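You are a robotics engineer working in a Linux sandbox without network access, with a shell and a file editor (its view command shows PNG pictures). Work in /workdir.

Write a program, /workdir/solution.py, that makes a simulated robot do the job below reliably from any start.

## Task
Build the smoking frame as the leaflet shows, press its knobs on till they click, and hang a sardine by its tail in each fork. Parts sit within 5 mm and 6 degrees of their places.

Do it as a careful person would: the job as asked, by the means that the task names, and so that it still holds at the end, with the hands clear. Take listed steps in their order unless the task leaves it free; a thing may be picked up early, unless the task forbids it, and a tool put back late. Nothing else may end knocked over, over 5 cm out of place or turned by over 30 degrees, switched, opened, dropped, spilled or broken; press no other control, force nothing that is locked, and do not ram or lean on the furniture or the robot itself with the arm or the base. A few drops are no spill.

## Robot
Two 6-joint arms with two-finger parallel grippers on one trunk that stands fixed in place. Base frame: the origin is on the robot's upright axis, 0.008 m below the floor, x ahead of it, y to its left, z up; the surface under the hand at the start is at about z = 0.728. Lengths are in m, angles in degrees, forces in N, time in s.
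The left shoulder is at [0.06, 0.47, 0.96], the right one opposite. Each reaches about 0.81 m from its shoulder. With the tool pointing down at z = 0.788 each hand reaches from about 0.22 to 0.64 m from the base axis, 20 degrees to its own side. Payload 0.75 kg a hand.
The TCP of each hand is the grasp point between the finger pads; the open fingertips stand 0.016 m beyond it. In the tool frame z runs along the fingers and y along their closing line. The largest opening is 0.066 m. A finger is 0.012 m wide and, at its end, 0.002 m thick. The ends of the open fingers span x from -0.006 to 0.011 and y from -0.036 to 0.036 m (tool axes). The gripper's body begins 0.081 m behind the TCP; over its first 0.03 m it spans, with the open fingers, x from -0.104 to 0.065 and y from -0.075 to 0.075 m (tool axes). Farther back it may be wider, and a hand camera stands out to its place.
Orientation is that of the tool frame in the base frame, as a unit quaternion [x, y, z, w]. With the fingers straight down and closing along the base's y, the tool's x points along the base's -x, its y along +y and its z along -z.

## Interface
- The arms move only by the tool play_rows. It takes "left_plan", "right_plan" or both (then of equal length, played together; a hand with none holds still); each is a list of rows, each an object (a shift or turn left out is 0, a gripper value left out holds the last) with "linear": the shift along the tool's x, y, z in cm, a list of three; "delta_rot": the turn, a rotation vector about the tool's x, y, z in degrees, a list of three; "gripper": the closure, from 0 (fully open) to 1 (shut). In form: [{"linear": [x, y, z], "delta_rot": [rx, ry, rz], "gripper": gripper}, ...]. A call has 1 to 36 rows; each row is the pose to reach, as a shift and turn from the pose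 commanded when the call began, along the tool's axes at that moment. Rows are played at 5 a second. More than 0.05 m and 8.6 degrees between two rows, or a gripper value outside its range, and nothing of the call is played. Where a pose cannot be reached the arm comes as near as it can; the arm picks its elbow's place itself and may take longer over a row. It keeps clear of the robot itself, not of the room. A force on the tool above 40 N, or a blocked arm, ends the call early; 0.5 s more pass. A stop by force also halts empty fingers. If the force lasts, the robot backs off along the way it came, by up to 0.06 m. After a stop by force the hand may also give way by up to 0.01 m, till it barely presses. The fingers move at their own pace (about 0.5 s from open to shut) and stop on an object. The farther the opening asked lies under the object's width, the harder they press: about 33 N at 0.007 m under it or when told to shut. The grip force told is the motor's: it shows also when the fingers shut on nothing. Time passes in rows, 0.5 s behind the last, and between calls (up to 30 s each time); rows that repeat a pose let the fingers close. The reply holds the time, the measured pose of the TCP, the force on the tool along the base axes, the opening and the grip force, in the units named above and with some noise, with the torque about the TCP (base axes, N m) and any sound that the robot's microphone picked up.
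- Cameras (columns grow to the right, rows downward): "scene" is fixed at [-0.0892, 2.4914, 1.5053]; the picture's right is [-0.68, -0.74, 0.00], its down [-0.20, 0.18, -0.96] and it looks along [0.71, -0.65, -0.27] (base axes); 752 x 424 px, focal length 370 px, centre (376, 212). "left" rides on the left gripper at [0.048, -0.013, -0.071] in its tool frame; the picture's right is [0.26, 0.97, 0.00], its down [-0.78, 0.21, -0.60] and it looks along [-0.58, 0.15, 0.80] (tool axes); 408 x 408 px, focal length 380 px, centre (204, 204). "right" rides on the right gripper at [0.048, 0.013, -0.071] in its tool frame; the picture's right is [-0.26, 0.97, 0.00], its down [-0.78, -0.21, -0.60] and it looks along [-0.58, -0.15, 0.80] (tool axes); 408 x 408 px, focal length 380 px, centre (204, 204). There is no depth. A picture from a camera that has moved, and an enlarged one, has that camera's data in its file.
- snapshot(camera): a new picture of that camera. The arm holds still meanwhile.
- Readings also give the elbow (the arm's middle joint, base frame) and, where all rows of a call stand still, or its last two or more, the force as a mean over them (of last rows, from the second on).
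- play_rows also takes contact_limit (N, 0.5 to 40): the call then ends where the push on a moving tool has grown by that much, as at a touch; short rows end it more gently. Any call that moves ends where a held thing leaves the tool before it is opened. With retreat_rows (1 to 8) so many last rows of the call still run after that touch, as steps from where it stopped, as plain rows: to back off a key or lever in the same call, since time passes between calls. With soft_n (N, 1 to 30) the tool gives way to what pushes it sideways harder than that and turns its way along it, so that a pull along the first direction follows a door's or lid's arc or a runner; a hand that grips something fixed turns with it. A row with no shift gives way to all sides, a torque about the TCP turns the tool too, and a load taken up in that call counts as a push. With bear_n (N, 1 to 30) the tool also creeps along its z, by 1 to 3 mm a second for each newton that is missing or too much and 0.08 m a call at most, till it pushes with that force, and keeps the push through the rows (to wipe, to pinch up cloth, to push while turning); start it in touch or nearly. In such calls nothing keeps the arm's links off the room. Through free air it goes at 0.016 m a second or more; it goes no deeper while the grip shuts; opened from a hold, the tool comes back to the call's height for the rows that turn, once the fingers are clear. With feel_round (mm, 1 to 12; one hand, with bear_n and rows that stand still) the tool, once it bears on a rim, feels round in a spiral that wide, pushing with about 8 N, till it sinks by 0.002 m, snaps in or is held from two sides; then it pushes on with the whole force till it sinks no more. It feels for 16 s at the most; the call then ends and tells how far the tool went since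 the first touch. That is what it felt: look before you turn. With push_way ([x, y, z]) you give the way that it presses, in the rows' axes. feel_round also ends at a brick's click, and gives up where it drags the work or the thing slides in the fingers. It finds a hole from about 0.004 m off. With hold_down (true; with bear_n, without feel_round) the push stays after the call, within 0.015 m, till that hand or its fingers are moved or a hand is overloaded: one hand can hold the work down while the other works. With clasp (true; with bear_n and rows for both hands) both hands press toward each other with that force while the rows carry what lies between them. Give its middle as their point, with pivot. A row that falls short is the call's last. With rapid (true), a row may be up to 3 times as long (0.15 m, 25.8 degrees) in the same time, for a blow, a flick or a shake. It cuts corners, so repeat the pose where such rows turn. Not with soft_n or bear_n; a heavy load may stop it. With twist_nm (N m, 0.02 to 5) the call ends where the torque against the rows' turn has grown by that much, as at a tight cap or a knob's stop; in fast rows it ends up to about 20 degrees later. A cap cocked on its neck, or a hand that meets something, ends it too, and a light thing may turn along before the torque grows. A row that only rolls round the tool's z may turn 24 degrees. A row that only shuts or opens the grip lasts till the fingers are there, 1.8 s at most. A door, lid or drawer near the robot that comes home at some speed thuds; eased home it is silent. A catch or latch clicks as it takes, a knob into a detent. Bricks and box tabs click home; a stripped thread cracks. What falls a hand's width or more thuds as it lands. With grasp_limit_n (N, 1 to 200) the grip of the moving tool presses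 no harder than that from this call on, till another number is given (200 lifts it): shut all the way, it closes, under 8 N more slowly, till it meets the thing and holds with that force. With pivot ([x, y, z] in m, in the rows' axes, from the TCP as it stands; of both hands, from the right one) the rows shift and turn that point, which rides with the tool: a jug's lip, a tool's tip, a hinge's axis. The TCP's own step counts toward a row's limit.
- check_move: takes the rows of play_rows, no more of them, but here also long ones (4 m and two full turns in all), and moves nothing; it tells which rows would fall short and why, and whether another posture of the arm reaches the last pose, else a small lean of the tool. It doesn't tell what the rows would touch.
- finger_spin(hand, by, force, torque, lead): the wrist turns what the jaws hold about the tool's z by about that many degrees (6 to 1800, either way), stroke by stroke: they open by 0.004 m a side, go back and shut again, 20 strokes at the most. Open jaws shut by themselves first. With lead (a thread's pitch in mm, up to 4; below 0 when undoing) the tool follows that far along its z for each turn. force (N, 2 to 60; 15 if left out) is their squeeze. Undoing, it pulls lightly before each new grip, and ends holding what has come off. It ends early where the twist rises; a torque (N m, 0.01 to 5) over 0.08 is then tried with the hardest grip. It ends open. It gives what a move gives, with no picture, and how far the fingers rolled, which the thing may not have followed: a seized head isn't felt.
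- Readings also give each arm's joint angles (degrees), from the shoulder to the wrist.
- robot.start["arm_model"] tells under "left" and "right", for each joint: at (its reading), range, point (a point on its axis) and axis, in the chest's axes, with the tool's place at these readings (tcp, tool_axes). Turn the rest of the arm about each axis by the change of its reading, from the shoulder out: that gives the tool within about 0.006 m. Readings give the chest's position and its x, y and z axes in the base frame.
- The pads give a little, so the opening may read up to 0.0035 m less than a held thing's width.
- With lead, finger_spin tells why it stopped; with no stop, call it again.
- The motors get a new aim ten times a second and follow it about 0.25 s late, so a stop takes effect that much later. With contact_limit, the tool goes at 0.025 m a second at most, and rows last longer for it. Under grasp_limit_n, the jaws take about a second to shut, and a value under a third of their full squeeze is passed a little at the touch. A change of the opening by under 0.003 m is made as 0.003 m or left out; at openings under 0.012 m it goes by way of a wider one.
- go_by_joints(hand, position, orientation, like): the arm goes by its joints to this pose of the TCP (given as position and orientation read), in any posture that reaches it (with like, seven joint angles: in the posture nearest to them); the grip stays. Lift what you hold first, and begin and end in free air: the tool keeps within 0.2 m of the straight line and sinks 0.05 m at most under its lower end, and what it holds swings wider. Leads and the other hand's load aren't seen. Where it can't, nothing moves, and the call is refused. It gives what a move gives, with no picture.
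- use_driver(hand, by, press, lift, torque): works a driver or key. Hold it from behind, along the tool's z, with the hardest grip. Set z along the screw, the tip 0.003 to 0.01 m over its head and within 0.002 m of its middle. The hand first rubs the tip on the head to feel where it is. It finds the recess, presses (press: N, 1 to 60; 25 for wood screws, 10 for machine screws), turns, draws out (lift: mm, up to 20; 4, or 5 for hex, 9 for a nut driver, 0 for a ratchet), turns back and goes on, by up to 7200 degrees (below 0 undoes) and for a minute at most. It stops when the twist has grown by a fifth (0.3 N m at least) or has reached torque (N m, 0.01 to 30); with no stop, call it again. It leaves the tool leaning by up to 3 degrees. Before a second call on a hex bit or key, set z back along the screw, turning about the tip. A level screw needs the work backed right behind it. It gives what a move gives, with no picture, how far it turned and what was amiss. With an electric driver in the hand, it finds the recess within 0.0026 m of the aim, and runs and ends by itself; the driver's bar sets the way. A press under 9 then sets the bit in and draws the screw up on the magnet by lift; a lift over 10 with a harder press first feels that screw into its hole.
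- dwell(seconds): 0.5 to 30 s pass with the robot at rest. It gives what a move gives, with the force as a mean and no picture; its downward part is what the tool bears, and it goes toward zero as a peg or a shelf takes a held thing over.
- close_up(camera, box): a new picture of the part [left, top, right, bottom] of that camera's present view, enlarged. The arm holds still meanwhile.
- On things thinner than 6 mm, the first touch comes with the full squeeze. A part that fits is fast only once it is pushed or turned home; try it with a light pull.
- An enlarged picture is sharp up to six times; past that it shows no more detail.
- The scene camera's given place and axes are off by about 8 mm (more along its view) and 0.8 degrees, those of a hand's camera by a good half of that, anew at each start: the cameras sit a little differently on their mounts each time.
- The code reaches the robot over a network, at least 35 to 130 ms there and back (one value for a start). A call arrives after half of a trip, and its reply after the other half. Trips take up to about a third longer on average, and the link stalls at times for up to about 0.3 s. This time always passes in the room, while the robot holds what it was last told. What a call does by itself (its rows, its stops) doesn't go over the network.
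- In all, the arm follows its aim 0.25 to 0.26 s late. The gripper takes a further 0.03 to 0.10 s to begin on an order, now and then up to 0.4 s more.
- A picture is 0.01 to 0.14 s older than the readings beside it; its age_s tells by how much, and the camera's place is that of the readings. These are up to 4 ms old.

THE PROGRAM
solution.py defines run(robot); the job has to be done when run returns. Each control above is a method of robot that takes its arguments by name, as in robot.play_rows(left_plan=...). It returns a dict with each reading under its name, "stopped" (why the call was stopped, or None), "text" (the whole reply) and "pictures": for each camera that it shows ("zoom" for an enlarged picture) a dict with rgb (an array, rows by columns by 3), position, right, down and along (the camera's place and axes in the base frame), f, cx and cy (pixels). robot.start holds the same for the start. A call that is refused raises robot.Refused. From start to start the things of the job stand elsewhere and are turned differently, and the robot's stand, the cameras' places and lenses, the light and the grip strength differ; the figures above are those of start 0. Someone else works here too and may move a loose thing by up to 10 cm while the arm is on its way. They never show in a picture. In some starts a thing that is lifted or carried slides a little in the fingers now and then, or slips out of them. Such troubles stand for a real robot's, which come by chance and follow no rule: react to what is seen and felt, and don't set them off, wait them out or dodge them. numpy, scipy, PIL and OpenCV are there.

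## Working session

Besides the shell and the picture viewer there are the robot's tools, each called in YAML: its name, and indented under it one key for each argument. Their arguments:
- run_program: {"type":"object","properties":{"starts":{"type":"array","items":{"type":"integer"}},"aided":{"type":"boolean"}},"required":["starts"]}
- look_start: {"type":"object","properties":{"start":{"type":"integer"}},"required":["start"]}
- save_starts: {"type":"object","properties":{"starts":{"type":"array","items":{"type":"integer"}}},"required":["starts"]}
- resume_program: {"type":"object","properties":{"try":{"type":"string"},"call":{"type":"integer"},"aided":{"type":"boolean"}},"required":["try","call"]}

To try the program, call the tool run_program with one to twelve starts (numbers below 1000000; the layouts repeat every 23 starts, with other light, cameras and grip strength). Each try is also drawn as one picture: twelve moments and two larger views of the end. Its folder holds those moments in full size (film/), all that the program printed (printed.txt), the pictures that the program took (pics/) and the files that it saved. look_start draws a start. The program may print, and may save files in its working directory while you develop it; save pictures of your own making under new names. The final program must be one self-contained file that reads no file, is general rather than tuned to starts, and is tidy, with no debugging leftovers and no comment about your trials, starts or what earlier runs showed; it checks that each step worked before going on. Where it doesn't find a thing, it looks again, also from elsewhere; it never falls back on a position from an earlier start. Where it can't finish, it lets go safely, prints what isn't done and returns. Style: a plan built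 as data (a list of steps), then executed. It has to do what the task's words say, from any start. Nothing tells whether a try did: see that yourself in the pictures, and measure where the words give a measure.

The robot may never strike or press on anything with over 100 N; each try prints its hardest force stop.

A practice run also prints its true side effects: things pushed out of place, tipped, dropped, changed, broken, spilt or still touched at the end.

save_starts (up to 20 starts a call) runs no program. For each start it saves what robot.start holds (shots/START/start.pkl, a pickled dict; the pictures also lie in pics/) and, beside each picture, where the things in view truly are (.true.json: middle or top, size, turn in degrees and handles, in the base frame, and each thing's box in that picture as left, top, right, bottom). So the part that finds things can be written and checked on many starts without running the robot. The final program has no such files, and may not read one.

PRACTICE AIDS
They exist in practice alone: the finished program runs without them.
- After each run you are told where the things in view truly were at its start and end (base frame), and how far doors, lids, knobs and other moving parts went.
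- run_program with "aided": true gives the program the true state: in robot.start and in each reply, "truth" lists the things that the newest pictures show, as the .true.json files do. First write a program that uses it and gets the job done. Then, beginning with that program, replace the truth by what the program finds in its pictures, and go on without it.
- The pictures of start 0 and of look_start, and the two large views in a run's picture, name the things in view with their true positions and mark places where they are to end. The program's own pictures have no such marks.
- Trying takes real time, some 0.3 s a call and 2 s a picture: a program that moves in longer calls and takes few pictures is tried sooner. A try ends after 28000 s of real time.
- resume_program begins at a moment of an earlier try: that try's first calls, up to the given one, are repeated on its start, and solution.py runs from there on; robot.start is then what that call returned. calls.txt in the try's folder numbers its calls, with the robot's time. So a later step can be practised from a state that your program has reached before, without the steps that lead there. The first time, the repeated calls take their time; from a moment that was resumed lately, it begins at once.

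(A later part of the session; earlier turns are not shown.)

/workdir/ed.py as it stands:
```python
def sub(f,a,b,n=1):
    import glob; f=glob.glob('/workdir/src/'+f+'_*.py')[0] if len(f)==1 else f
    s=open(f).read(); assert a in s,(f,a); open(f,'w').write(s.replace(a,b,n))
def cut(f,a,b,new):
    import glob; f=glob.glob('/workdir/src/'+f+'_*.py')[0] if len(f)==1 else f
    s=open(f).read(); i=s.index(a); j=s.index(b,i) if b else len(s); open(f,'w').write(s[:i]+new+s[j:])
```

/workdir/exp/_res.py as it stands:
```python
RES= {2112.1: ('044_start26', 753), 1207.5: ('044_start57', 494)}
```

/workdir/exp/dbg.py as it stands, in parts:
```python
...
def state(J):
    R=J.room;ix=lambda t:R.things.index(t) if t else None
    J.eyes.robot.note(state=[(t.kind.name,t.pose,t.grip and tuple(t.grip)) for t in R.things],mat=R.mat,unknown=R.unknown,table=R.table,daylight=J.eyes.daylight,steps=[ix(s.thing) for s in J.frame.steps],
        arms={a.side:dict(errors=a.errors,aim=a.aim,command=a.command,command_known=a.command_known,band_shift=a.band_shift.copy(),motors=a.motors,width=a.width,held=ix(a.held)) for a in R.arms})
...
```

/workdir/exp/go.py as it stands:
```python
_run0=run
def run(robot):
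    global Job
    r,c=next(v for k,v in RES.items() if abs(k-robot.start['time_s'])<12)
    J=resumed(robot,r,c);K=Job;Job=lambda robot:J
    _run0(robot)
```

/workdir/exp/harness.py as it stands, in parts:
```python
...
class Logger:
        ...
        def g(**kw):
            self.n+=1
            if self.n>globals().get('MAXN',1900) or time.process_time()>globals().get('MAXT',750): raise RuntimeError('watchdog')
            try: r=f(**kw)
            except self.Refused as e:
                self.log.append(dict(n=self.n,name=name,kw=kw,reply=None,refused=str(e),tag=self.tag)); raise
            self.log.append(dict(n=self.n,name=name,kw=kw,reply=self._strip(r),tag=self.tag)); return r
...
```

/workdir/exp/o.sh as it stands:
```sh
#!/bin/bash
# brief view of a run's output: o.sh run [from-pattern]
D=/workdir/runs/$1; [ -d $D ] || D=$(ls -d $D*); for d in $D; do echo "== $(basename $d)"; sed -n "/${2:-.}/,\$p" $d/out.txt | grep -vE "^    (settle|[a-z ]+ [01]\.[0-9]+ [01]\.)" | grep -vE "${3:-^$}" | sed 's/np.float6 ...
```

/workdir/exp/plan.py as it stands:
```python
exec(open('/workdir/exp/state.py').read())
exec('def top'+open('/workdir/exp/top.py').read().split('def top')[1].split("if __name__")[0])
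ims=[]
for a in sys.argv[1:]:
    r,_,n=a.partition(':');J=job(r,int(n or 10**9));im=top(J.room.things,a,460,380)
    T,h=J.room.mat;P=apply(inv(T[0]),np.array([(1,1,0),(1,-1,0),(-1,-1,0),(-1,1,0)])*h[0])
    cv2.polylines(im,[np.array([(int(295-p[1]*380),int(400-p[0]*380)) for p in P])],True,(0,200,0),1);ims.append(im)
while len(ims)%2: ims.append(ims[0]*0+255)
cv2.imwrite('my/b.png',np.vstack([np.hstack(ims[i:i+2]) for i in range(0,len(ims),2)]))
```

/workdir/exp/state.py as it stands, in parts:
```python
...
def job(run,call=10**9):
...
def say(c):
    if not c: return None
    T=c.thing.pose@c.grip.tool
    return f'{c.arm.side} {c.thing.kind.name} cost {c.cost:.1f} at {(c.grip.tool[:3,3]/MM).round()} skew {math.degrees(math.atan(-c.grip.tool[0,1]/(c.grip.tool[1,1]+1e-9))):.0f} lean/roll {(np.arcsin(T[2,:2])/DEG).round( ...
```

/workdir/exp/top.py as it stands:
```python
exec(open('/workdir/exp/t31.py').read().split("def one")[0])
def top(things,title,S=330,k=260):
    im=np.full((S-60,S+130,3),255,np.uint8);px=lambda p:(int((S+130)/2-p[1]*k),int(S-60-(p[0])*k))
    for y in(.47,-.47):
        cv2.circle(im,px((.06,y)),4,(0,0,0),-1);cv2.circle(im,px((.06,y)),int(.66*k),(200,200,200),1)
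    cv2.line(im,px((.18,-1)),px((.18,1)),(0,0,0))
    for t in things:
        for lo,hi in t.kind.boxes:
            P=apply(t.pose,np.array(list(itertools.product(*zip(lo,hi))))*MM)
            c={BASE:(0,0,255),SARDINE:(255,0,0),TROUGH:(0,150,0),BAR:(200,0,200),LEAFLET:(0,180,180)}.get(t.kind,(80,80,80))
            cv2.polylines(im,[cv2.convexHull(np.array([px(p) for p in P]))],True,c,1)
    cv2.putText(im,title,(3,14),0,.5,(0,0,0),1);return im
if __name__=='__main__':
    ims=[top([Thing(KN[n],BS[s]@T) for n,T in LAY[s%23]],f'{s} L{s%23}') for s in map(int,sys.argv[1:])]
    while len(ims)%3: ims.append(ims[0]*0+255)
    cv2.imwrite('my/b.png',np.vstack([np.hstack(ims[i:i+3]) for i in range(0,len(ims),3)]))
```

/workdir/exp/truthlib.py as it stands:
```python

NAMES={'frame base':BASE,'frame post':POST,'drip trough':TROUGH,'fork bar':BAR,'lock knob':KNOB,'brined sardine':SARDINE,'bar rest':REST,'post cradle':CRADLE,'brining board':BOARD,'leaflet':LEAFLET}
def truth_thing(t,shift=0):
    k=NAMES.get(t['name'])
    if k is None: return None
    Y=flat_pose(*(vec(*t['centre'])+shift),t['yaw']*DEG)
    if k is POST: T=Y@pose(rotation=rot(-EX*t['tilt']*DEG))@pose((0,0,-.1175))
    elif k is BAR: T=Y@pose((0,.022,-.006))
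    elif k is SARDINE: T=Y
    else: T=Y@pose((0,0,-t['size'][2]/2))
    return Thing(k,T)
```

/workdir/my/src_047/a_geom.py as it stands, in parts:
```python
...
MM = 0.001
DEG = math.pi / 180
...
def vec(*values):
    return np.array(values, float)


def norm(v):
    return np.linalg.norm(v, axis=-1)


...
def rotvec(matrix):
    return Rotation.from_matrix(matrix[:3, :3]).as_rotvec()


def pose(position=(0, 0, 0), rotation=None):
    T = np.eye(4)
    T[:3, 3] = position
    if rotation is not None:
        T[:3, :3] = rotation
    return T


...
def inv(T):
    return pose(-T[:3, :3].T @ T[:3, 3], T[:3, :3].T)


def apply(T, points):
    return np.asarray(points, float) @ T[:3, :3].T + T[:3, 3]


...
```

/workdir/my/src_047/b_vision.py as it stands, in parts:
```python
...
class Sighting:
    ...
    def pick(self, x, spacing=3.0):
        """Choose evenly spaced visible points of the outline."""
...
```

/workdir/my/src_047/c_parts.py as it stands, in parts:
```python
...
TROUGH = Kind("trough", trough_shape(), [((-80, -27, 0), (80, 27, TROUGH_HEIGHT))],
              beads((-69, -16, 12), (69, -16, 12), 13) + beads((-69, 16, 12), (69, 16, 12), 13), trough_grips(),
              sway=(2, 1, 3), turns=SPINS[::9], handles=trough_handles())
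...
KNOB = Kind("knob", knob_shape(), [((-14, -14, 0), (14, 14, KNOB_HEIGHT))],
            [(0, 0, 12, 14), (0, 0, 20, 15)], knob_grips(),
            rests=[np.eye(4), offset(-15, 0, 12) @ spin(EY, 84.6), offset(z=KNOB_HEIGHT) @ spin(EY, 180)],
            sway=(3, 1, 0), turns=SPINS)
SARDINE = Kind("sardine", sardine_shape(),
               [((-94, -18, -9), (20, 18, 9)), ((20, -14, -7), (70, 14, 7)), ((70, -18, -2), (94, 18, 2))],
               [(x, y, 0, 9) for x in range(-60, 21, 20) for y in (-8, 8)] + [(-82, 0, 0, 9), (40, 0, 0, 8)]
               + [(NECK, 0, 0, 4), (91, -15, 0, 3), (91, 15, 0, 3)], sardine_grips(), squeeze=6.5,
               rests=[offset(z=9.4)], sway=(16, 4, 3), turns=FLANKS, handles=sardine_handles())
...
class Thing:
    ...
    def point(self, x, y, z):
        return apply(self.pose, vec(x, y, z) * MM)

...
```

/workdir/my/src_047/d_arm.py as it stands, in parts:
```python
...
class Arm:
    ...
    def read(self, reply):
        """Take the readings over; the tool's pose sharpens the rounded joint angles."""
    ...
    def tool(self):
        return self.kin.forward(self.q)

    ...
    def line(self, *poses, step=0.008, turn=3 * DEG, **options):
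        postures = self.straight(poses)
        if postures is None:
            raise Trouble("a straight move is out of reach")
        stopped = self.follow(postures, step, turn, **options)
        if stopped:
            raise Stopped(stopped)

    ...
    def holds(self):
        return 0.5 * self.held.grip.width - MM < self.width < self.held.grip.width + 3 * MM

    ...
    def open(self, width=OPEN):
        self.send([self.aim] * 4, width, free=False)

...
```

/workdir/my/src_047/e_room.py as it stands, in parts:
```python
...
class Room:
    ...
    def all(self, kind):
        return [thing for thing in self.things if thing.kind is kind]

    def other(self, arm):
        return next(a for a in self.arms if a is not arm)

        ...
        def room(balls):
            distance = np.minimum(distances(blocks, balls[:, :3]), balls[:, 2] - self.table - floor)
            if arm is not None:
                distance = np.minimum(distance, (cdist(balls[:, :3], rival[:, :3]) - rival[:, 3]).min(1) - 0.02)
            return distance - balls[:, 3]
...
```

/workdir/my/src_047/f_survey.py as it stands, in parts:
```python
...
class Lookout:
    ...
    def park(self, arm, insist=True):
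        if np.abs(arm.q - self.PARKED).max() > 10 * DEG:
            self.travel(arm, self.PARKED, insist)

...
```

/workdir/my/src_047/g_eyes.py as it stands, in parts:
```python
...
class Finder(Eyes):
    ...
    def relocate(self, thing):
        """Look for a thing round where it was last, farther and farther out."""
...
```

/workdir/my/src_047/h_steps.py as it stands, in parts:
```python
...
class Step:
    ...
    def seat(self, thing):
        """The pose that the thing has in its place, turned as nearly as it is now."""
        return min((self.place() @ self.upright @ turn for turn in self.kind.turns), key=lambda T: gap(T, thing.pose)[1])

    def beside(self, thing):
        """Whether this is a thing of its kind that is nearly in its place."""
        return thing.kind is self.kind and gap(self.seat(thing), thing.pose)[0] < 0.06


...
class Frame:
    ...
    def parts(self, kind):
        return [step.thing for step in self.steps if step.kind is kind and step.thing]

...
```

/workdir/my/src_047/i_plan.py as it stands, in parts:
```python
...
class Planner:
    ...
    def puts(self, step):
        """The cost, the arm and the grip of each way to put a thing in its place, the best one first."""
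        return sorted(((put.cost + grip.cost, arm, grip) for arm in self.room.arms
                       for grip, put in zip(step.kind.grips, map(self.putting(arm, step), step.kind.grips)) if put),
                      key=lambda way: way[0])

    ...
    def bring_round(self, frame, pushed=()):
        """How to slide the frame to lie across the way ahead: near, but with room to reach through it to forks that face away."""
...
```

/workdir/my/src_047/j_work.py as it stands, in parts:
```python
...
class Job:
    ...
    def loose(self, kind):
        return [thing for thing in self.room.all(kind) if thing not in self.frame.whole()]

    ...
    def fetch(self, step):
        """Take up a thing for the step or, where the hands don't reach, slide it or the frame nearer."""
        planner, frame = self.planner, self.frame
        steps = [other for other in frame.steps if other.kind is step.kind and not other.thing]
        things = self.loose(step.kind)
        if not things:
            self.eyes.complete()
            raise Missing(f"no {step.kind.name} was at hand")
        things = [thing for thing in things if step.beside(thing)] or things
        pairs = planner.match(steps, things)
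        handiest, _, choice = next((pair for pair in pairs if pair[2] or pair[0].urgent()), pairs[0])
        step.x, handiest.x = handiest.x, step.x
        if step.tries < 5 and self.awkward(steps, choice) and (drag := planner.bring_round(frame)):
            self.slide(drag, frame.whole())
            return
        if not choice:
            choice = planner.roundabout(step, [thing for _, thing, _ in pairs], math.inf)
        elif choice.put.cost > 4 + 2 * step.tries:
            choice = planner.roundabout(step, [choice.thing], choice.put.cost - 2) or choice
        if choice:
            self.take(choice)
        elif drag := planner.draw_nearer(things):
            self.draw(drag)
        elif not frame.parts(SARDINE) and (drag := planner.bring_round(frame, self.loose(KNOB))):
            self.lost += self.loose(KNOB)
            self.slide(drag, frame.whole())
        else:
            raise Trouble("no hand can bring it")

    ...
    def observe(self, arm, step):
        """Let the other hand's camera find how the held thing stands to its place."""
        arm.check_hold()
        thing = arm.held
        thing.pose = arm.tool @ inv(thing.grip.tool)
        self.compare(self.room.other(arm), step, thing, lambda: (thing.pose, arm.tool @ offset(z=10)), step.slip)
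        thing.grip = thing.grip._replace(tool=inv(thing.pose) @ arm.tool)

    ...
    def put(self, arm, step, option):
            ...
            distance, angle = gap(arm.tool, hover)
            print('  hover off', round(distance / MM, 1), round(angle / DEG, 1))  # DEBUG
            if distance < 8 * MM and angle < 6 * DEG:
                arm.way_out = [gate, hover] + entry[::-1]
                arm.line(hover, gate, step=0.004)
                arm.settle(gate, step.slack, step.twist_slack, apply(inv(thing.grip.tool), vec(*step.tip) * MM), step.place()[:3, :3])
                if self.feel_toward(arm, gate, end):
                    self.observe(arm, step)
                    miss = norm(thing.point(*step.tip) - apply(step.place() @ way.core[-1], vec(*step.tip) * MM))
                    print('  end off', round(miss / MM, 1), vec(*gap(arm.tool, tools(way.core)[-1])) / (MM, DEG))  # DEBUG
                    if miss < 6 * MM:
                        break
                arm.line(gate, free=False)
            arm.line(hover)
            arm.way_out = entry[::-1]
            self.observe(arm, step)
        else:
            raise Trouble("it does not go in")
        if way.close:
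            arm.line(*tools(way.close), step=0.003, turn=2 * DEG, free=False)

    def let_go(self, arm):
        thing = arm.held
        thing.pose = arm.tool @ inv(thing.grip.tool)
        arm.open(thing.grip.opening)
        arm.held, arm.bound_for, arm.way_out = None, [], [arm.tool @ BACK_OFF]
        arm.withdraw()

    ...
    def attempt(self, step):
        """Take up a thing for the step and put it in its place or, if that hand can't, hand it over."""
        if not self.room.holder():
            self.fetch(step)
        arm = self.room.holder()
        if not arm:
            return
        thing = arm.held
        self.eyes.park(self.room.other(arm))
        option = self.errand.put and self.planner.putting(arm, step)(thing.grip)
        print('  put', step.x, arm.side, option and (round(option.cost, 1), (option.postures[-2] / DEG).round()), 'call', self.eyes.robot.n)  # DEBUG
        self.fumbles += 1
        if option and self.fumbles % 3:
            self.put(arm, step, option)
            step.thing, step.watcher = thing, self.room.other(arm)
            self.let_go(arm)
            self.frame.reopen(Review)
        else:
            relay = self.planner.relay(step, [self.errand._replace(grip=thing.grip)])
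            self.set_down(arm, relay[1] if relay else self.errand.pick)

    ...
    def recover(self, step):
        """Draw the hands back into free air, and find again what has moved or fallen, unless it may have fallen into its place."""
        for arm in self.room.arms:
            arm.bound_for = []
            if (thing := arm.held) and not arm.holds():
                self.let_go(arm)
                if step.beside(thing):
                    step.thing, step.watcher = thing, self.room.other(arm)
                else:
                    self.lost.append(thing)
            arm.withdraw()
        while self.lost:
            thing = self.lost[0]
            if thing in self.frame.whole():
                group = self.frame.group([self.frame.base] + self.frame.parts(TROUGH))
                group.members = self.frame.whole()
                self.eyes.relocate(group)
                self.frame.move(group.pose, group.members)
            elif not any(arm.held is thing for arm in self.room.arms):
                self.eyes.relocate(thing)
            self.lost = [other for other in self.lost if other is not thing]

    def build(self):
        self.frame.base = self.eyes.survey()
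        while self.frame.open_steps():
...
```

```bash
cd /workdir && cat src/g_eyes.py | sed -n 1,125p
```

```text
class Eyes(Lookout):
    """Close looks at things that are known roughly."""

    def screens(self, arm, without=()):
        """The shapes, with their poses, that may hide something from this arm's camera."""
        other = self.room.other(arm)
        fingers = [(FINGERS[side], other.tool @ pose((0, side * other.width / 2, 0))) for side in FINGERS]
        things = [(t.kind.shape, t.pose) for t in self.room.things if t not in without and t.kind.shape.solids]
        return [(HAND, other.tool)] + fingers + things

    def stands(self, arm, subjects, spots, rises, used):
        """Two postures, other than the used ones, from which the camera sees the spots from ways well apart."""
        middles = np.array([spot.mean(0) for spot in spots])
        probes, owners = [], []
        for thing, spot in itertools.product(subjects, spots):
            points = apply(thing.pose, thing.kind.shape.outline(apply(inv(thing.pose), arm.kin.shoulder))[0])
            points = points[norm(points - spot.mean(0)) < 0.6 * norm(spot - spot.mean(0)).max()]
            if len(points):
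                probes.append(self.rng.choice(points, 20))
                owners += [thing] * 20
        probes, target, other = np.vstack(probes), middles.mean(0), self.room.other(arm)
        screens = [(shape, inv(T), np.array([T is not thing.pose for thing in owners])) for shape, T in self.screens(arm)]
        links = self.room.balls(other, other.q, other.width)[len(Room.GRIPPER):]

        def merit(camera):
            eye = camera[:3, 3]
            hidden = ~arm.lens.shows(apply(inv(camera), probes))
            hidden |= (cdist(np.linspace(eye, target, 20), links[:, :3]) < links[:, 3] + 0.01).any()
            for shape, T, foreign in screens:
                hidden |= shape.hides(apply(T, eye), apply(T, probes), MM) & foreign
            hidden = hidden.reshape(-1, 20).mean(1)
            framed = arm.lens.shows(apply(inv(camera), np.vstack(spots))).mean()
            rise = np.arcsin(unit(eye - middles)[:, 2]) / DEG
            astray = np.abs(rise - np.clip(rise, *rises)).max() / 15
            return 2 * framed - 3 * (hidden.mean() + hidden.max()) - 2 * norm(eye - middles).max() - astray

        far = max(0.55, norm(target - arm.kin.shoulder) - 0.3)
        postures = [arm.q] * int(arm.steady(arm.q)) + self.viewpoints(arm, target, (0.2, far), rises[1], rises[0], 120)
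        if not postures:
            raise Trouble(f"the {arm.side} arm has nowhere to look from")
        cameras, postures = np.array([arm.kin.forward(q) @ arm.mount() for q in postures]), np.array(postures)
        merits = np.array([merit(camera) for camera in cameras])
        for picture in used:
            merits -= 0.5 * np.exp(-(norm(cameras[:, :3, 3] - picture.camera[:3, 3]) / 0.08) ** 2)
        ways = unit(cameras[:, :3, 3] - middles[:, None])
        apart = np.sqrt(np.clip(1 - (ways @ ways.transpose(0, 2, 1)) ** 2, 0, 0.75)).min(0)
        first = merits - 0.25 * np.abs(postures - arm.q).max(1)
        pairs = first[:, None] + merits + 4 * apart - 0.25 * cdist(postures, postures, "chebyshev")
        return list(postures[list(np.unravel_index(pairs.argmax(), pairs.shape))])

    def photograph(self, arm, subjects, spots, rises, used=()):
        """A close picture of each spot from each of two new stands."""
        for attempt in range(3):
            pictures = []
            try:
                for q in self.stands(arm, subjects, spots, rises, used):
                    if np.abs(q - arm.q).max() > DEG:
                        self.travel(arm, q)
                    pictures += [arm.close_up(spot) for spot in spots]
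                return pictures
            except Trouble:
                if attempt == 2:
                    raise

    def measure(self, pictures, thing, frame, sigma, least=0.45, keep=False):
        """Fit a thing to pictures, within about sigma in a frame, and update its pose unless that is to be kept."""
        screens = self.screens(pictures[0].arm, thing.members)
        fit = Fit(thing.kind.shape, pictures, thing.pose, frame, sigma, screens)
        if fit.score < 0.6:
            wide = Fit(thing.kind.shape, pictures, thing.pose, frame, np.minimum(5 * vec(*sigma), 20), screens)
            fit = wide if wide.score > max(fit.score + 0.1, 0.45) else fit
        if fit.score < least:
            raise Lost(thing)
        if not keep:
            thing.pose = fit.pose
        return fit


class Finder(Eyes):
    """Finds things whose places are not known."""

    # How many there are of each kind, and how high above the table they are kept (mm).
    STOCK = {BOARD: (2, 0), BAR: (1, REST_HEIGHT), TROUGH: (2, 0), CRADLE: (2, 0), SARDINE: (6, 5), POST: (2, 10), KNOB: (2, 0)}
    BLACK = CRADLE, KNOB
    BEARS = {BOARD: SARDINE, CRADLE: POST}
    MAT = vec(600, 350)   # half its size
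    daylight = None       # how bright the mat shows

    def mark_out(self, pictures):
        """Find the mat and the leaflet's stand on it; whatever lies well beyond the mat is kept clear of."""
        room, chart = self.room, Chart((0.15, -1.1), (1.1, 1.1), 0.005)
        plain = chart.plain(pictures, room.table)
        green = ndimage.binary_opening(plain < -0.5, iterations=3)
        (x, y, yaw), = chart.patches(green.astype(np.float32), self.MAT * MM, 1)
        green &= chart.distances(bundle([block(flat_pose(x, y, 0, yaw), (*-self.MAT, -1), (*self.MAT, 1))]), 0) < 0.04
        centre, size, angle = cv2.minAreaRect(chart.xy[green].astype(np.float32))
        mat, half = flat_pose(*centre, room.table, angle * DEG), vec(*size) / 2 / MM
        room.mat = bundle([block(mat, (*-half, -999), (*half, 999))])
        (_, right), (far, left) = chart.xy[green].min(0) / MM - 100, chart.xy[green].max(0) / MM + 100
        room.unknown = room.unseen(left, 2000) + room.unseen(-2000, right) + room.unseen(right, left, far)
        plain[chart.distances(room.mat, room.table) > 0] = -1
        plain[chart.distances(bundle(room.all(BASE)[0].blocks()), room.table) < 0.01] = -1
        (x, y, yaw), = chart.patches(np.sign(plain - 0.8), vec(0.21, 0.095), 1)
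        room.things.append(Thing(LEAFLET, flat_pose(x, y, room.table, yaw)))
        self.daylight = np.median(np.concatenate([p.rgb.max(2)[greenness(p.smooth) > 0.99] for p in pictures]))

    def lightness(self, rgb):
        """0 on black things and 1 on those that are bright or coloured."""
        return np.clip(((rgb.max(-1) + np.ptp(rgb, axis=-1)) / self.daylight - 0.46) / 0.2, 0, 1)

    def is_black(self, thing, pictures):
        points = thing.balls()[:, :3]
        return sum((0.5 - self.lightness(p.sample(p.project(points)))) @ sharpness(p, p.camera, points) for p in pictures) > 0

    def cradled(self, where):
        """Whether a post in this pose lies along a cradle."""
        return any(all(cradle.covers(apply(where, z * MM * EZ)) for z in (80, 150)) for cradle in self.room.all(CRADLE))

    def guesses(self, kind, where):
        """Poses near this one in which a thing may lie, each with its sigma and what it lacks in likelihood; the likely ones first."""
        middle, table = Thing(kind, where).middle, self.room.table
        poses = [turned(where, EZ * turn, middle) for turn in ((0, math.pi) if kind in (POST, SARDINE) else (0,))]
        aboard = any(board.covers(middle) for board in self.room.all(BOARD))
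```

```bash
cd /workdir && sed -n 121,229p src/g_eyes.py; grep -n "^def " src/a_geom.py
```

```text
    def guesses(self, kind, where):
        """Poses near this one in which a thing may lie, each with its sigma and what it lacks in likelihood; the likely ones first."""
        middle, table = Thing(kind, where).middle, self.room.table
        poses = [turned(where, EZ * turn, middle) for turn in ((0, math.pi) if kind in (POST, SARDINE) else (0,))]
        aboard = any(board.covers(middle) for board in self.room.all(BOARD))
        ground = table + BOARD_HEIGHT * MM * aboard
        for T in poses:
            if kind is SARDINE and aboard:
                yield flat_pose(*T[:2, 3], ground + 9 * MM, yaw_of(T)), (4, 4, 0.5, 1, 0.5, 3), 0
            elif kind is POST and self.cradled(T):
                yield shifted(T, (table + 17.5 * MM - middle[2]) * EZ), (0.5, 4, 4, 2, 0.3, 0), -0.15
            else:
                yield T, (4, 4, 4) + kind.sway, -0.08 * (kind is CRADLE)
        for T in poses if kind is SARDINE else ():
            yield flat_pose(*T[:2, 3], ground + 17.5 * MM, yaw_of(T)) @ spin(EX, 90), (4, 1, 4, 5, 3, 1), 0.1

    def examine(self, kind, where, pictures, without):
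        """The score of a thing near this pose in the pictures, and the thing."""
        views = sorted(pictures, key=lambda p: -sharpness(p, p.camera, apply(where, kind.balls[:, :3])).mean())[:5]
        screens = [(t.kind.shape, t.pose) for t in self.room.things if t.kind.shape.solids and t not in without]
        score, thing = -1, None
        for guess, sigma, handicap in self.guesses(kind, where):
            if handicap > 0 and not 0.25 < score < 0.72:
                break
            fit = Fit(kind.shape, views, guess, pose(Thing(kind, guess).middle, guess[:3, :3]), sigma, screens)
            if fit.score - handicap > score:
                score, thing = fit.score - handicap, Thing(kind, fit.pose)
        return score * (kind is POST or self.is_black(thing, views) == (kind in self.BLACK)), thing

    def inspect(self, thing, without=()):
        """Measure a thing in close pictures; returns its score."""
        arm = min(self.arms, key=lambda arm: norm(arm.kin.shoulder - thing.middle) + bool(arm.held))
        self.park(self.room.other(arm))
        score, seen = self.examine(thing.kind, thing.pose, self.photograph(arm, [thing], [thing.extent()], (45, 90)), [thing, *without])
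        print('     inspected', round(score, 2), seen.middle, ((seen.pose - thing.pose)[:3, 3] / MM).round(1), np.arcsin(seen.pose[2, :2]) / DEG)  # DEBUG
        if score > 0.42:
            thing.pose = seen.pose
        return score

    def search(self, kind, rests, chart, pictures, count, least, without=(), anywhere=False):
        """Up to so many things of a kind, not known yet, that rest so above the table and have the least score."""
        room = self.room
        rivals = [t for t in room.things if t not in without and (t.kind is kind or t.kind not in (BOARD, REST, self.BEARS.get(kind)))]
        allowed = chart.distances(room.mat, room.table) < -0.012
        if not anywhere:
            allowed &= chart.distances(bundle(b for t in rivals for b in t.blocks()), room.table + 0.007) > 0.012
        ground = self.lightness if kind in self.BLACK else greenness
        guesses = [where for rest in rests for where in chart.matches(pictures, ground, kind, shifted(rest, room.table * EZ), allowed, count + 2)]
        if kind is POST:
            guesses += [cradle.pose @ offset(x, 0, 10) @ POST.rests[0] for cradle in room.all(CRADLE) for x in both_ways(12.5)]
        found, spare_looks = [], 2
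        for score, thing in sorted((self.examine(kind, where, pictures, without) for where in guesses), key=lambda pair: -pair[0]):
            inside = np.mean(distances(bundle(b for t in rivals + found for b in t.blocks()), thing.balls()[:, :3]) < 0)
            if score > 0.35: print('   ', kind.name, round(score, 2), round(inside, 2), thing.middle)  # DEBUG
            if score > 0.25 and inside < 0.2 and len(found) < count and spare_looks:
                if score < 0.55:
                    with contextlib.suppress(Trouble):
                        score = self.inspect(thing, without)
                if score > least:
                    found.append(thing)
                else:
                    spare_looks -= 1
        return found

    def take_stock(self, chart, pictures, least):
        """Add the things that the pictures show; True if none is missing."""
        room = self.room
        for kind, (count, height) in self.STOCK.items():
            if len(room.all(kind)) < count:
                room.things += self.search(kind, [offset(z=height) @ kind.rests[0]], chart, pictures, count - len(room.all(kind)), least)
        for bar in room.all(BAR)[len(room.all(REST)):]:
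            room.things.append(Thing(REST, flat_pose(*bar.pose[:2, 3], room.table, yaw_of(bar.pose))))
        return all(len(room.all(kind)) == count for kind, (count, _) in self.STOCK.items())

    def complete(self, pictures=()):
        """Find all that is still unknown on the table, with new looks for what is missing."""
        room, pictures = self.room, list(pictures)
        middle = room.all(BASE)[0].pose[1, 3]
        low, high = (0.16, middle - 0.68), (0.88, middle + 0.68)
        for least in (0.5, 0.46, 0.42):
            pictures += self.sweep(Chart(low, high, 0.03).points(room.table).reshape(-1, 3), 18)
            if room.mat is None:
                self.mark_out(pictures)
            if self.take_stock(Chart(low, high, 0.003), pictures, least):
                break

    def survey(self):
        """Calibrate the arms and find everything; returns the frame's base."""
        base = Thing(BASE, self.calibrate())
        self.room.things.append(base)
        self.complete(self.album[2:])
        self.album.clear()
        return base

    def relocate(self, thing):
        """Look for a thing round where it was last, farther and farther out."""
        room, kind = self.room, thing.kind
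        rests = [offset(z=height) @ rest for height in sorted({0, self.STOCK.get(kind, (1, 0))[1]}) for rest in kind.rests]
        reach = np.ptp(thing.extent(0), axis=0).max() / 2
        for radius, views, least in ((0.11, 5, 0.52), (0.25, 9, 0.48), (1.2, 20, 0.44)):
            low = np.maximum(thing.middle[:2] - radius - reach, (0.15, -0.9))
            high = np.minimum(thing.middle[:2] + radius + reach, (1.0, 1.0))
            points = Chart(low, high, 0.03).points(room.table).reshape(-1, 3)
            pictures = self.sweep(points[(distances(room.mat, points) < 0) & (cdist(points[:, :2], thing.balls()[:, :2]).min(1) < radius)], views)
            found = self.search(kind, rests, Chart(low, high, 0.003), pictures, 1, least, thing.members, anywhere=radius < 1)
            if found:
                thing.pose = found[0].pose
                return
        raise Missing(f"the {kind.name} is nowhere to be seen")
25:def vec(*values):
29:def norm(v):
33:def unit(v):
38:def wrap(angle, period=2 * math.pi):
42:def rot(vector):
46:def rotvec(matrix):
50:def pose(position=(0, 0, 0), rotation=None):
58:def flat_pose(x, y, z, yaw):
62:def offset(x=0, y=0, z=0):
67:def spin(axis, degrees):
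71:def yaw_of(T):
75:def inv(T):
79:def apply(T, points):
83:def shifted(T, shift):
87:def turned(T, turn, about):
92:def axes_zy(z, y):
99:def gap(A, B):
104:def between(A, B, t):
109:def twist(x):
113:def slopes(function, x, sigma):
119:def filled(postures):
```

```bash
cd /workdir && python - <<'E'
from ed import *
sub('h','''    def beside(self, thing):
''','''    def met(self, thing, T):
        """Whether a held thing has come to this pose, which is measured from its place."""
        place, tip = self.place(), vec(*self.tip) * MM
        now = inv(place) @ thing.pose
        turn = np.abs(rotvec(now[:3, :3] @ T[:3, :3].T)) / DEG
        print('  end off', round(norm(apply(now, tip) - apply(T, tip)) / MM, 1), turn.round(1))  # DEBUG
        return norm(apply(now, tip) - apply(T, tip)) < 6 * MM and all(turn < 0.8 * vec(*self.allowed[3:]))

    def beside(self, thing):
''')
sub('h','''        place, tip = self.place(), vec(*self.tip) * MM
        now = inv(place) @ thing.pose
''','''        now, tip = inv(self.place()) @ thing.pose, vec(*self.tip) * MM
''')
cut('j','''                    miss = norm(thing.point(*step.tip)''','''                        break
                arm.line(gate, free=False)''','''                    if step.met(thing, way.core[-1]):
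''')
sub('j','''        elif not frame.parts(SARDINE) and (drag := planner.bring_round(frame, self.loose(KNOB))):
            self.lost += self.loose(KNOB)
''','''        elif not frame.parts(SARDINE) and (drag := planner.bring_round(frame, light := self.loose(KNOB) + self.loose(TROUGH))):
            self.lost += light
''')
E
sed -n '/def put(/,/def let_go/p' src/j_work.py; cat > /tmp/t.py <<'E'
exec(open('/workdir/exp/state.py').read())
J=job('048_start2003',316);P=J.planner;R=J.room
d=P.bring_round(J.frame,J.loose(KNOB)+J.loose(TROUGH));print(say(d), d and d.pick.way[-1][:3,3])
E
cat off.py | head -20; ./build.sh exp/none.py; python /tmp/t.py 2>&1 | tail
```

```text
    def put(self, arm, step, option):
        """Bring the held thing into its place."""
        thing, way = arm.held, option.way
        tools = functools.partial(step.tools, thing=thing)
        self.eyes.travel(arm, option.postures[0])
        arm.bound_for = option.postures
        self.observe(arm, step)
        if np.any(vec(*gap(arm.tool, tools(way.path)[0])) > (15 * MM, 10 * DEG)):
            raise Trouble("it has shifted in the hand")
        entry = tools(way.entry)
        if entry:
            for tool in entry + tools(way.core)[:1]:
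                arm.line(tool)
                arm.way_out.insert(0, tool)
            self.observe(arm, step)
        for _ in range(4):
            hover, gate, end = tools(way.core)
            distance, angle = gap(arm.tool, hover)
            print('  hover off', round(distance / MM, 1), round(angle / DEG, 1))  # DEBUG
            if distance < 8 * MM and angle < 6 * DEG:
                arm.way_out = [gate, hover] + entry[::-1]
                arm.line(hover, gate, step=0.004)
                arm.settle(gate, step.slack, step.twist_slack, apply(inv(thing.grip.tool), vec(*step.tip) * MM), step.place()[:3, :3])
                if self.feel_toward(arm, gate, end):
                    self.observe(arm, step)
                    if step.met(thing, way.core[-1]):
                        break
                arm.line(gate, free=False)
            arm.line(hover)
            arm.way_out = entry[::-1]
            self.observe(arm, step)
        else:
            raise Trouble("it does not go in")
        if way.close:
            arm.line(*tools(way.close), step=0.003, turn=2 * DEG, free=False)

    def let_go(self, arm):
"""offline: loads the sources and a run"""
import glob,time
from dev import *
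for f in sorted(glob.glob('/workdir/src/[a-y]_*.py')): exec(compile(open(f).read(),f,'exec'))
class Fake:
    def __init__(s,log,pics):
        s.start=dict(log[0]['reply']); s.start['pictures']={p['cam']:dict(p,rgb=rgb(p)) for p in pics if p['n']==0}
    def note(s,**kw): pass
def notes(log,key): return [e['kw'] for e in log if e['name']=='note' and key in e['kw']]
def truths(log,upto=None):
    out=[]
    for e in log:
        if upto is not None and e['n']>upto: break
        r=e['reply']
        if r and r.get('truth'):
            t=r['truth']; t=t if isinstance(t,list) else [x for v in t.values() for x in v]
            for x in t:
                out=[o for o in out if not(o['name']==x['name'] and np.linalg.norm(np.subtract(o['centre'],x['centre']))<0.015)]+[x]
    return out
def setup(run,cls=None,cal=True):
left post cost 3.2 at [-7.  0. 57.] skew -0 lean/roll [-61.   0.] q [ 32.  42. 107.  -2. -30.   1.] n 4 [ 0.012 -0.017 -0.022]
```

```bash
cd /workdir && cat exp/res.sh build.sh && exp/res.sh 048_start2003:316 2>&1 | tail -3
```

```text
#!/bin/bash
# res.sh run:call ... : build a program that goes on from these moments
cd /workdir; python3 - "$@" > exp/_res.py <<'P'
import sys
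R={}
for a in sys.argv[1:]:
    r,c=a.split(':');R[float(open(f'runs/{r}/calls.txt').read().split('\n')[int(c)-1].split()[1])]=(r,int(c))
print('RES=',R)
P
cat exp/_res.py; ./build.sh "exp/res.py exp/_res.py exp/go.py"
#!/bin/bash
cd /workdir; cat src/[a-y]_*.py exp/truthlib.py exp/dbg.py $1 exp/harness.py > solution.py; python3 -m py_compile solution.py
RES= {690.1: ('048_start2003', 316)}
```

resume_program:
  try: "048_start2003"
  call: 316
  aided: true

```text
start 2003: the program ran to its end; ended at 854 s after 66 calls; force stops 0; side effects: none; picture: runs/050_start2003/film.png
truly, at the start (base frame, m): frame base middle [0.601, -0.027, 0.74], turned 97.0 degrees; frame post middle [0.363, 0.35, 0.739], turned -11.0 degrees; drip trough middle [0.466, 0.079, 0.734], turned -88.0 degrees; frame post middle [0.366, -0.352, 0.739], turned 175.0 degrees; drip trough middle [0.469, -0.103, 0.734], turned -93.0 degrees; fork bar middle [0.375, -0.012, 0.741], turned -91.0 degrees; brined sardine middle [0.519, 0.351, 0.741], turned 76.0 degrees; brined sardine middle [0.587, 0.334, 0.741], turned 85.0 degrees; brined sardine middle [0.653, 0.331, 0.741], turned 88.0 degrees; brined sardine middle [0.528, -0.446, 0.741], turned -98.0 degrees; brined sardine middle [0.616, -0.438, 0.741], turned 98.0 degrees; brined sardine middle [0.713, -0.418, 0.735], turned 96.0 degrees; lock knob middle [0.432, 0.247, 0.737], turned -82.0 degrees; lock knob middle [0.43, -0.251, 0.737], turned -102.0 degrees; bar rest middle [0.395, -0.012, 0.729], turned -91.0 degrees; post cradle middle [0.366, -0.339, 0.731], turned -95.0 degrees
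truly, at the end (base frame, m): frame base middle [0.553, -0.029, 0.74], turned 91.0 degrees; frame post middle [0.518, 0.16, 0.847], turned 161.0 degrees; drip trough middle [0.563, 0.058, 0.742], turned -89.0 degrees; frame post middle [0.524, -0.22, 0.847], turned -4.0 degrees; drip trough middle [0.563, -0.115, 0.742], turned -89.0 degrees; fork bar middle [0.375, -0.012, 0.741], turned -91.0 degrees; brined sardine middle [0.519, 0.351, 0.741], turned 76.0 degrees; brined sardine middle [0.587, 0.334, 0.741], turned 85.0 degrees; brined sardine middle [0.653, 0.331, 0.741], turned 88.0 degrees; brined sardine middle [0.528, -0.446, 0.741], turned -98.0 degrees; brined sardine middle [0.616, -0.438, 0.741], turned 98.0 degrees; brined sardine middle [0.713, -0.418, 0.735], turned 96.0 degrees; lock knob middle [0.432, 0.247, 0.737], turned -82.0 degrees; lock knob middle [0.43, -0.251, 0.737], turned -102.0 degrees
```

```bash
cd /workdir && cat exp/go.py; exp/o.sh 050_start2003 2>&1 | cut -c1-200 | tail -40
```

```text
_run0=run
def run(robot):
    global Job
    r,c=next(v for k,v in RES.items() if abs(k-robot.start['time_s'])<12)
    J=resumed(robot,r,c);K=Job;Job=lambda robot:J
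    _run0(robot)
the trough at +86 try 3.0 call 65
the trough at +86: no hand can bring it
the trough at +86 try 4.0 call 65
the trough at +86: no hand can bring it
the trough at +86 try 5.0 call 65
the trough at +86: no hand can bring it
the trough at +86 try 6.0 call 65
the trough at +86: no hand can bring it
the trough at +86 try 7.0 call 65
the trough at +86: no hand can bring it
the trough at +86 try 8.0 call 65
the trough at +86: no hand can bring it
the trough at +86 try 9.0 call 65
the trough at +86: no hand can bring it
the trough at +86 try 10.0 call 65
the trough at +86: no hand can bring it
the trough at +86 try 11.0 call 65
the trough at +86: no hand can bring it
the trough at +86 try 12.0 call 65
the trough at +86: no hand can bring it
the trough at +86 try 13.0 call 65
the trough at +86: no hand can bring it
the trough at +86 try 14.0 call 65
the trough at +86: no hand can bring it
Giving up: the trough at +86 keeps failing
END 66 cpu 27
Not done: the trough at +86
Not done: the fork bar at +0
Not done: the knob at -190
Not done: the knob at +190
Not done: the press on the knob at -190
Not done: the press on the knob at +190
Not done: the sardine at -145
Not done: the sardine at +145
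Not done: the sardine at -87
Not done: the sardine at +87
Not done: the sardine at -29
Not done: the sardine at +29
Not done: the return of the boards
Not done: the last look at the sardines
```

```bash
cd /workdir && exp/o.sh 050_start2003 2>&1 | cut -c1-200 | head -40;  cat > /tmp/t.py <<'E'
exec(open('/workdir/exp/state.py').read())
J=job('050_start2003',65);P=J.planner;R=J.room
t=J.loose(TROUGH)[0];print(t.pose.round(4), t.rolls)
step=[s for s in J.frame.steps if s.kind is TROUGH and not s.thing][0]
print(step.seat(t).round(4))
print(step.x,[ (round(c,1),a.side,(g.tool[:3,3]/MM).round(), (np.arcsin(g.tool[2,:2])/DEG).round()) for c,a,g in P.puts(step)])
for h in P.holds(t): print(say(h))
E
python /tmp/t.py 2>&1 | tail -40
```

```text
== 050_start2003
the trough at +86 try 0.5 call 0
 slide left post 3.2 [-7. 0. 57.] [-60. 0.] [ 32. 42. 107. -2. -30. 1.] call 0
 fit 9 post [-1.2 -1.9 -0. -0. 0. -0.5] 0.8
 shut 11.3
 haul [-0.1 -0.1 -0.1] [ 0.01 0.02 0.01 -0.01 0. -0. ] [ 1.6 -1.2 -0.8] 0.0113
 haul [-5.2 -0.9 -0.5] [ 0.55 -1.83 2.29 0.41 0.15 -0.03] [12.1 -7.3 -0.1] 0.0113
 haul [-2.9 -1.6 -1.1] [ 0.89 -1.96 3.11 0.42 0.15 -0.05] [12.2 -5.1 0.7] 0.0113
 haul [-2.5 -1.6 -1.5] [ 1.2 -1.96 3.37 0.43 0.27 -0.07] [12.1 -5. 0.8] 0.0113
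 haul [-1.9 -1.5 -1.7] [ 1.31 -1.78 3.39 -0.02 0.41 -0.04] [10.8 -3.3 0.2] 0.0113
 slid [ 0.558 -0.0289 0.723 ] 91.96535937872024
the trough at +86 try 1.0 call 22
 sweep 3 31
 sweep 3 38
 sweep 5 51
 sweep 6 65
the trough at +86: no hand can bring it
the trough at +86 try 2.0 call 65
the trough at +86: no hand can bring it
the trough at +86 try 3.0 call 65
the trough at +86: no hand can bring it
the trough at +86 try 4.0 call 65
the trough at +86: no hand can bring it
the trough at +86 try 5.0 call 65
the trough at +86: no hand can bring it
the trough at +86 try 6.0 call 65
the trough at +86: no hand can bring it
the trough at +86 try 7.0 call 65
the trough at +86: no hand can bring it
the trough at +86 try 8.0 call 65
the trough at +86: no hand can bring it
the trough at +86 try 9.0 call 65
the trough at +86: no hand can bring it
the trough at +86 try 10.0 call 65
the trough at +86: no hand can bring it
the trough at +86 try 11.0 call 65
the trough at +86: no hand can bring it
the trough at +86 try 12.0 call 65
the trough at +86: no hand can bring it
the trough at +86 try 13.0 call 65
[[ 0.003  1.     0.007  0.563]
 [-1.     0.003  0.015  0.054]
 [ 0.015 -0.007  1.     0.729]
 [ 0.     0.     0.     1.   ]] (0,)
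[[ 0.012  1.    -0.012  0.563]
 [-1.     0.012 -0.005  0.055]
 [-0.005  0.012  1.     0.73 ]
 [ 0.     0.     0.     1.   ]]
86.0 [(np.float64(6.1), 'left', array([-20.,   0.,  28.]), array([-15.,   0.])), (np.float64(6.1), 'left', array([20.,  0., 28.]), array([-15.,   0.])), (np.float64(6.7), 'left', array([-18.,   0.,  28.]), array([0., 0.])), (np.float64(6.7), 'left', array([18.,  0., 28.]), array([0., 0.])), (np.float64(7.6), 'left', array([ 2.,  0., 28.]), array([0., 0.])), (np.float64(7.6), 'left', array([-2.,  0., 28.]), array([0., 0.])), (np.float64(8.7), 'right', array([-25.,   0.,  27.]), array([-40.,   0.])), (np.float64(8.7), 'right', array([25.,  0., 27.]), array([-40.,   0.])), (np.float64(9.7), 'right', array([-27.,   0.,  25.]), array([30.,  0.])), (np.float64(9.7), 'right', array([27.,  0., 25.]), array([30.,  0.])), (np.float64(10.0), 'left', array([-40.,   0.,  28.]), array([-15.,   0.])), (np.float64(10.0), 'left', array([40.,  0., 28.]), array([-15.,   0.])), (np.float64(10.1), 'right', array([-43.,   0.,  28.]), array([-30.,   0.])), (np.float64(10.1), 'right', array([43.,  0., 28.]), array([-30.,   0.])), (np.float64(10.2), 'right', array([-47.,   0.,  25.]), array([30.,  0.])), (np.float64(10.2), 'right', array([47.,  0., 25.]), array([30.,  0.])), (np.float64(10.2), 'right', array([-23.,   0.,  28.]), array([-30.,   0.])), (np.float64(10.2), 'right', array([23.,  0., 28.]), array([-30.,   0.])), (np.float64(10.7), 'right', array([-28.,   0.,  24.]), array([40.,  0.])), (np.float64(10.7), 'right', array([28.,  0., 24.]), array([40.,  0.])), (np.float64(11.2), 'right', array([-45.,   0.,  27.]), array([-40.,   0.])), (np.float64(11.2), 'right', array([45.,  0., 27.]), array([-40.,   0.])), (np.float64(12.5), 'right', array([-48.,   0.,  24.]), array([40.,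  0.])), (np.float64(12.5), 'right', array([48.,  0., 24.]), array([40.,  0.])), (np.float64(12.7), 'right', array([-26.,   0.,  27.]), array([-48.,   0.])), (np.float64(12.7), 'right', array([26.,  0., 27.]), array([-48.,   0.]))]
```

```bash
cd /workdir && python - <<'E'
from ed import *
sub('h','''        """Whether this is a thing of its kind that is nearly in its place."""
        return thing.kind is self.kind and gap''','''        """Whether this is a thing of its kind that is nearly in its place, which no other has taken."""
        return thing.kind is self.kind and not self.thing and gap''')
sub('j','''                if step.beside(thing):
                    step.thing, step.watcher = thing, self.room.other(arm)
                else:
                    self.lost.append(thing)
''','''                self.lost.append(thing)
''')
sub('j','''            elif not any(arm.held is thing for arm in self.room.arms):
                self.eyes.relocate(thing)
''','''            elif not any(arm.held is thing for arm in self.room.arms):
                if not step.beside(thing):
                    self.eyes.relocate(thing)
                if step.beside(thing):
                    step.thing, step.watcher = thing, step.watcher or self.room.arms[0]
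''')
sub('j','''        thing = arm.held
        self.eyes.park(self.room.other(arm))
        option = self.errand.put''','''        thing, step.watcher = arm.held, self.room.other(arm)
        self.eyes.park(step.watcher)
        option = self.errand.put''')
sub('j','''            step.thing, step.watcher = thing, self.room.other(arm)
            self.let_go(arm)''','''            step.thing = thing
            self.let_go(arm)''')
E
sed -n '/def recover(/,/def build/p' src/j_work.py;  exp/res.sh 048_start2003:316 2>&1 | tail -3
```

```text
    def recover(self, step):
        """Draw the hands back into free air, and find again what has moved or fallen, unless it may have fallen into its place."""
        for arm in self.room.arms:
            arm.bound_for = []
            if (thing := arm.held) and not arm.holds():
                self.let_go(arm)
                self.lost.append(thing)
            arm.withdraw()
        while self.lost:
            thing = self.lost[0]
            if thing in self.frame.whole():
                group = self.frame.group([self.frame.base] + self.frame.parts(TROUGH))
                group.members = self.frame.whole()
                self.eyes.relocate(group)
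                self.frame.move(group.pose, group.members)
            elif not any(arm.held is thing for arm in self.room.arms):
                if not step.beside(thing):
                    self.eyes.relocate(thing)
                if step.beside(thing):
                    step.thing, step.watcher = thing, step.watcher or self.room.arms[0]
            self.lost = [other for other in self.lost if other is not thing]

    def build(self):
RES= {690.1: ('048_start2003', 316)}
```

resume_program:
  try: "048_start2003"
  call: 316
  aided: true

```text
start 2003: the program ran to its end; ended at 954 s after 110 calls; force stops 0; side effects: none; picture: runs/051_start2003/film.png
truly, at the start (base frame, m): frame base middle [0.601, -0.027, 0.74], turned 97.0 degrees; frame post middle [0.363, 0.35, 0.739], turned -11.0 degrees; drip trough middle [0.466, 0.079, 0.734], turned -88.0 degrees; frame post middle [0.366, -0.352, 0.739], turned 175.0 degrees; drip trough middle [0.469, -0.103, 0.734], turned -93.0 degrees; fork bar middle [0.375, -0.012, 0.741], turned -91.0 degrees; brined sardine middle [0.519, 0.351, 0.741], turned 76.0 degrees; brined sardine middle [0.587, 0.334, 0.741], turned 85.0 degrees; brined sardine middle [0.653, 0.331, 0.741], turned 88.0 degrees; brined sardine middle [0.528, -0.446, 0.741], turned -98.0 degrees; brined sardine middle [0.616, -0.438, 0.741], turned 98.0 degrees; brined sardine middle [0.713, -0.418, 0.735], turned 96.0 degrees; lock knob middle [0.432, 0.247, 0.737], turned -82.0 degrees; lock knob middle [0.43, -0.251, 0.737], turned -102.0 degrees; bar rest middle [0.395, -0.012, 0.729], turned -91.0 degrees; post cradle middle [0.366, -0.339, 0.731], turned -95.0 degrees
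truly, at the end (base frame, m): frame base middle [0.552, -0.029, 0.74], turned 91.0 degrees; frame post middle [0.516, 0.161, 0.847], turned 162.0 degrees; drip trough middle [0.562, 0.058, 0.742], turned -89.0 degrees; frame post middle [0.524, -0.219, 0.847], turned -4.0 degrees; drip trough middle [0.563, -0.115, 0.742], turned -89.0 degrees; fork bar middle [0.451, -0.015, 0.725], turned -93.0 degrees; brined sardine middle [0.519, 0.351, 0.741], turned 76.0 degrees; brined sardine middle [0.587, 0.334, 0.741], turned 85.0 degrees; brined sardine middle [0.653, 0.331, 0.741], turned 88.0 degrees; brined sardine middle [0.528, -0.446, 0.741], turned -98.0 degrees; brined sardine middle [0.616, -0.438, 0.741], turned 98.0 degrees; brined sardine middle [0.713, -0.418, 0.735], turned 96.0 degrees; lock knob middle [0.432, 0.247, 0.737], turned -82.0 degrees; lock knob middle [0.43, -0.251, 0.737], turned -102.0 degrees
```

```bash
cd /workdir && exp/o.sh 051_start2003 2>&1 | cut -c1-200 | sed -n 11,60p; python exp/plan.py 051_start2003 2>&1 | tail -3
```

```text
 slid [ 0.556 -0.029 0.723] 91.79053256565604
the trough at +86 try 1.0 call 21
 sweep 3 30
 sweep 3 37
 sweep 6 51
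 fit 57 anchor [ 1.3 2.3 3.3 -0. -0. -0.1] 0.59
 fit 57 trough [ 0.3 -1. 0.3 -0.2 -0.3 -0.2] 0.77
 sits [ 0.3 -1. 0.3 -0.2 -0.3 -0.2]
the fork bar at +0 try 0.5 call 57
 fit 60 fork bar [ 0.1 0.8 -0.6 -0. 0. -0.1] 0.8
 shut 17.6
the fork bar at +0: stopped in row 9 (right hand): the held thing left the tool; the commanded pose is now the measured one
the fork bar at +0 try 1.5 call 68
 sweep 6 85
 fit 87 fork bar [-0.4 0.1 -0.4 -0. 0. -0. ] 0.77
 shut 17.6
the fork bar at +0: stopped in row 11 (right hand): the held thing left the tool; the commanded pose is now the measured one
the fork bar at +0 try 2.5 call 94
 sweep 5 109
the fork bar at +0: no hand can bring it
the fork bar at +0 try 3.5 call 109
the fork bar at +0: no hand can bring it
the fork bar at +0 try 4.5 call 109
the fork bar at +0: no hand can bring it
the fork bar at +0 try 5.5 call 109
the fork bar at +0: no hand can bring it
the fork bar at +0 try 6.5 call 109
the fork bar at +0: no hand can bring it
the fork bar at +0 try 7.5 call 109
the fork bar at +0: no hand can bring it
the fork bar at +0 try 8.5 call 109
the fork bar at +0: no hand can bring it
the fork bar at +0 try 9.5 call 109
the fork bar at +0: no hand can bring it
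the fork bar at +0 try 10.5 call 109
the fork bar at +0: no hand can bring it
the fork bar at +0 try 11.5 call 109
the fork bar at +0: no hand can bring it
the fork bar at +0 try 12.5 call 109
the fork bar at +0: no hand can bring it
the fork bar at +0 try 13.5 call 109
the fork bar at +0: no hand can bring it
Giving up: the fork bar at +0 keeps failing
END 110 cpu 38
Not done: the fork bar at +0
Not done: the knob at -190
Not done: the knob at +190
Not done: the press on the knob at -190
Not done: the press on the knob at +190
Not done: the sardine at -145
```

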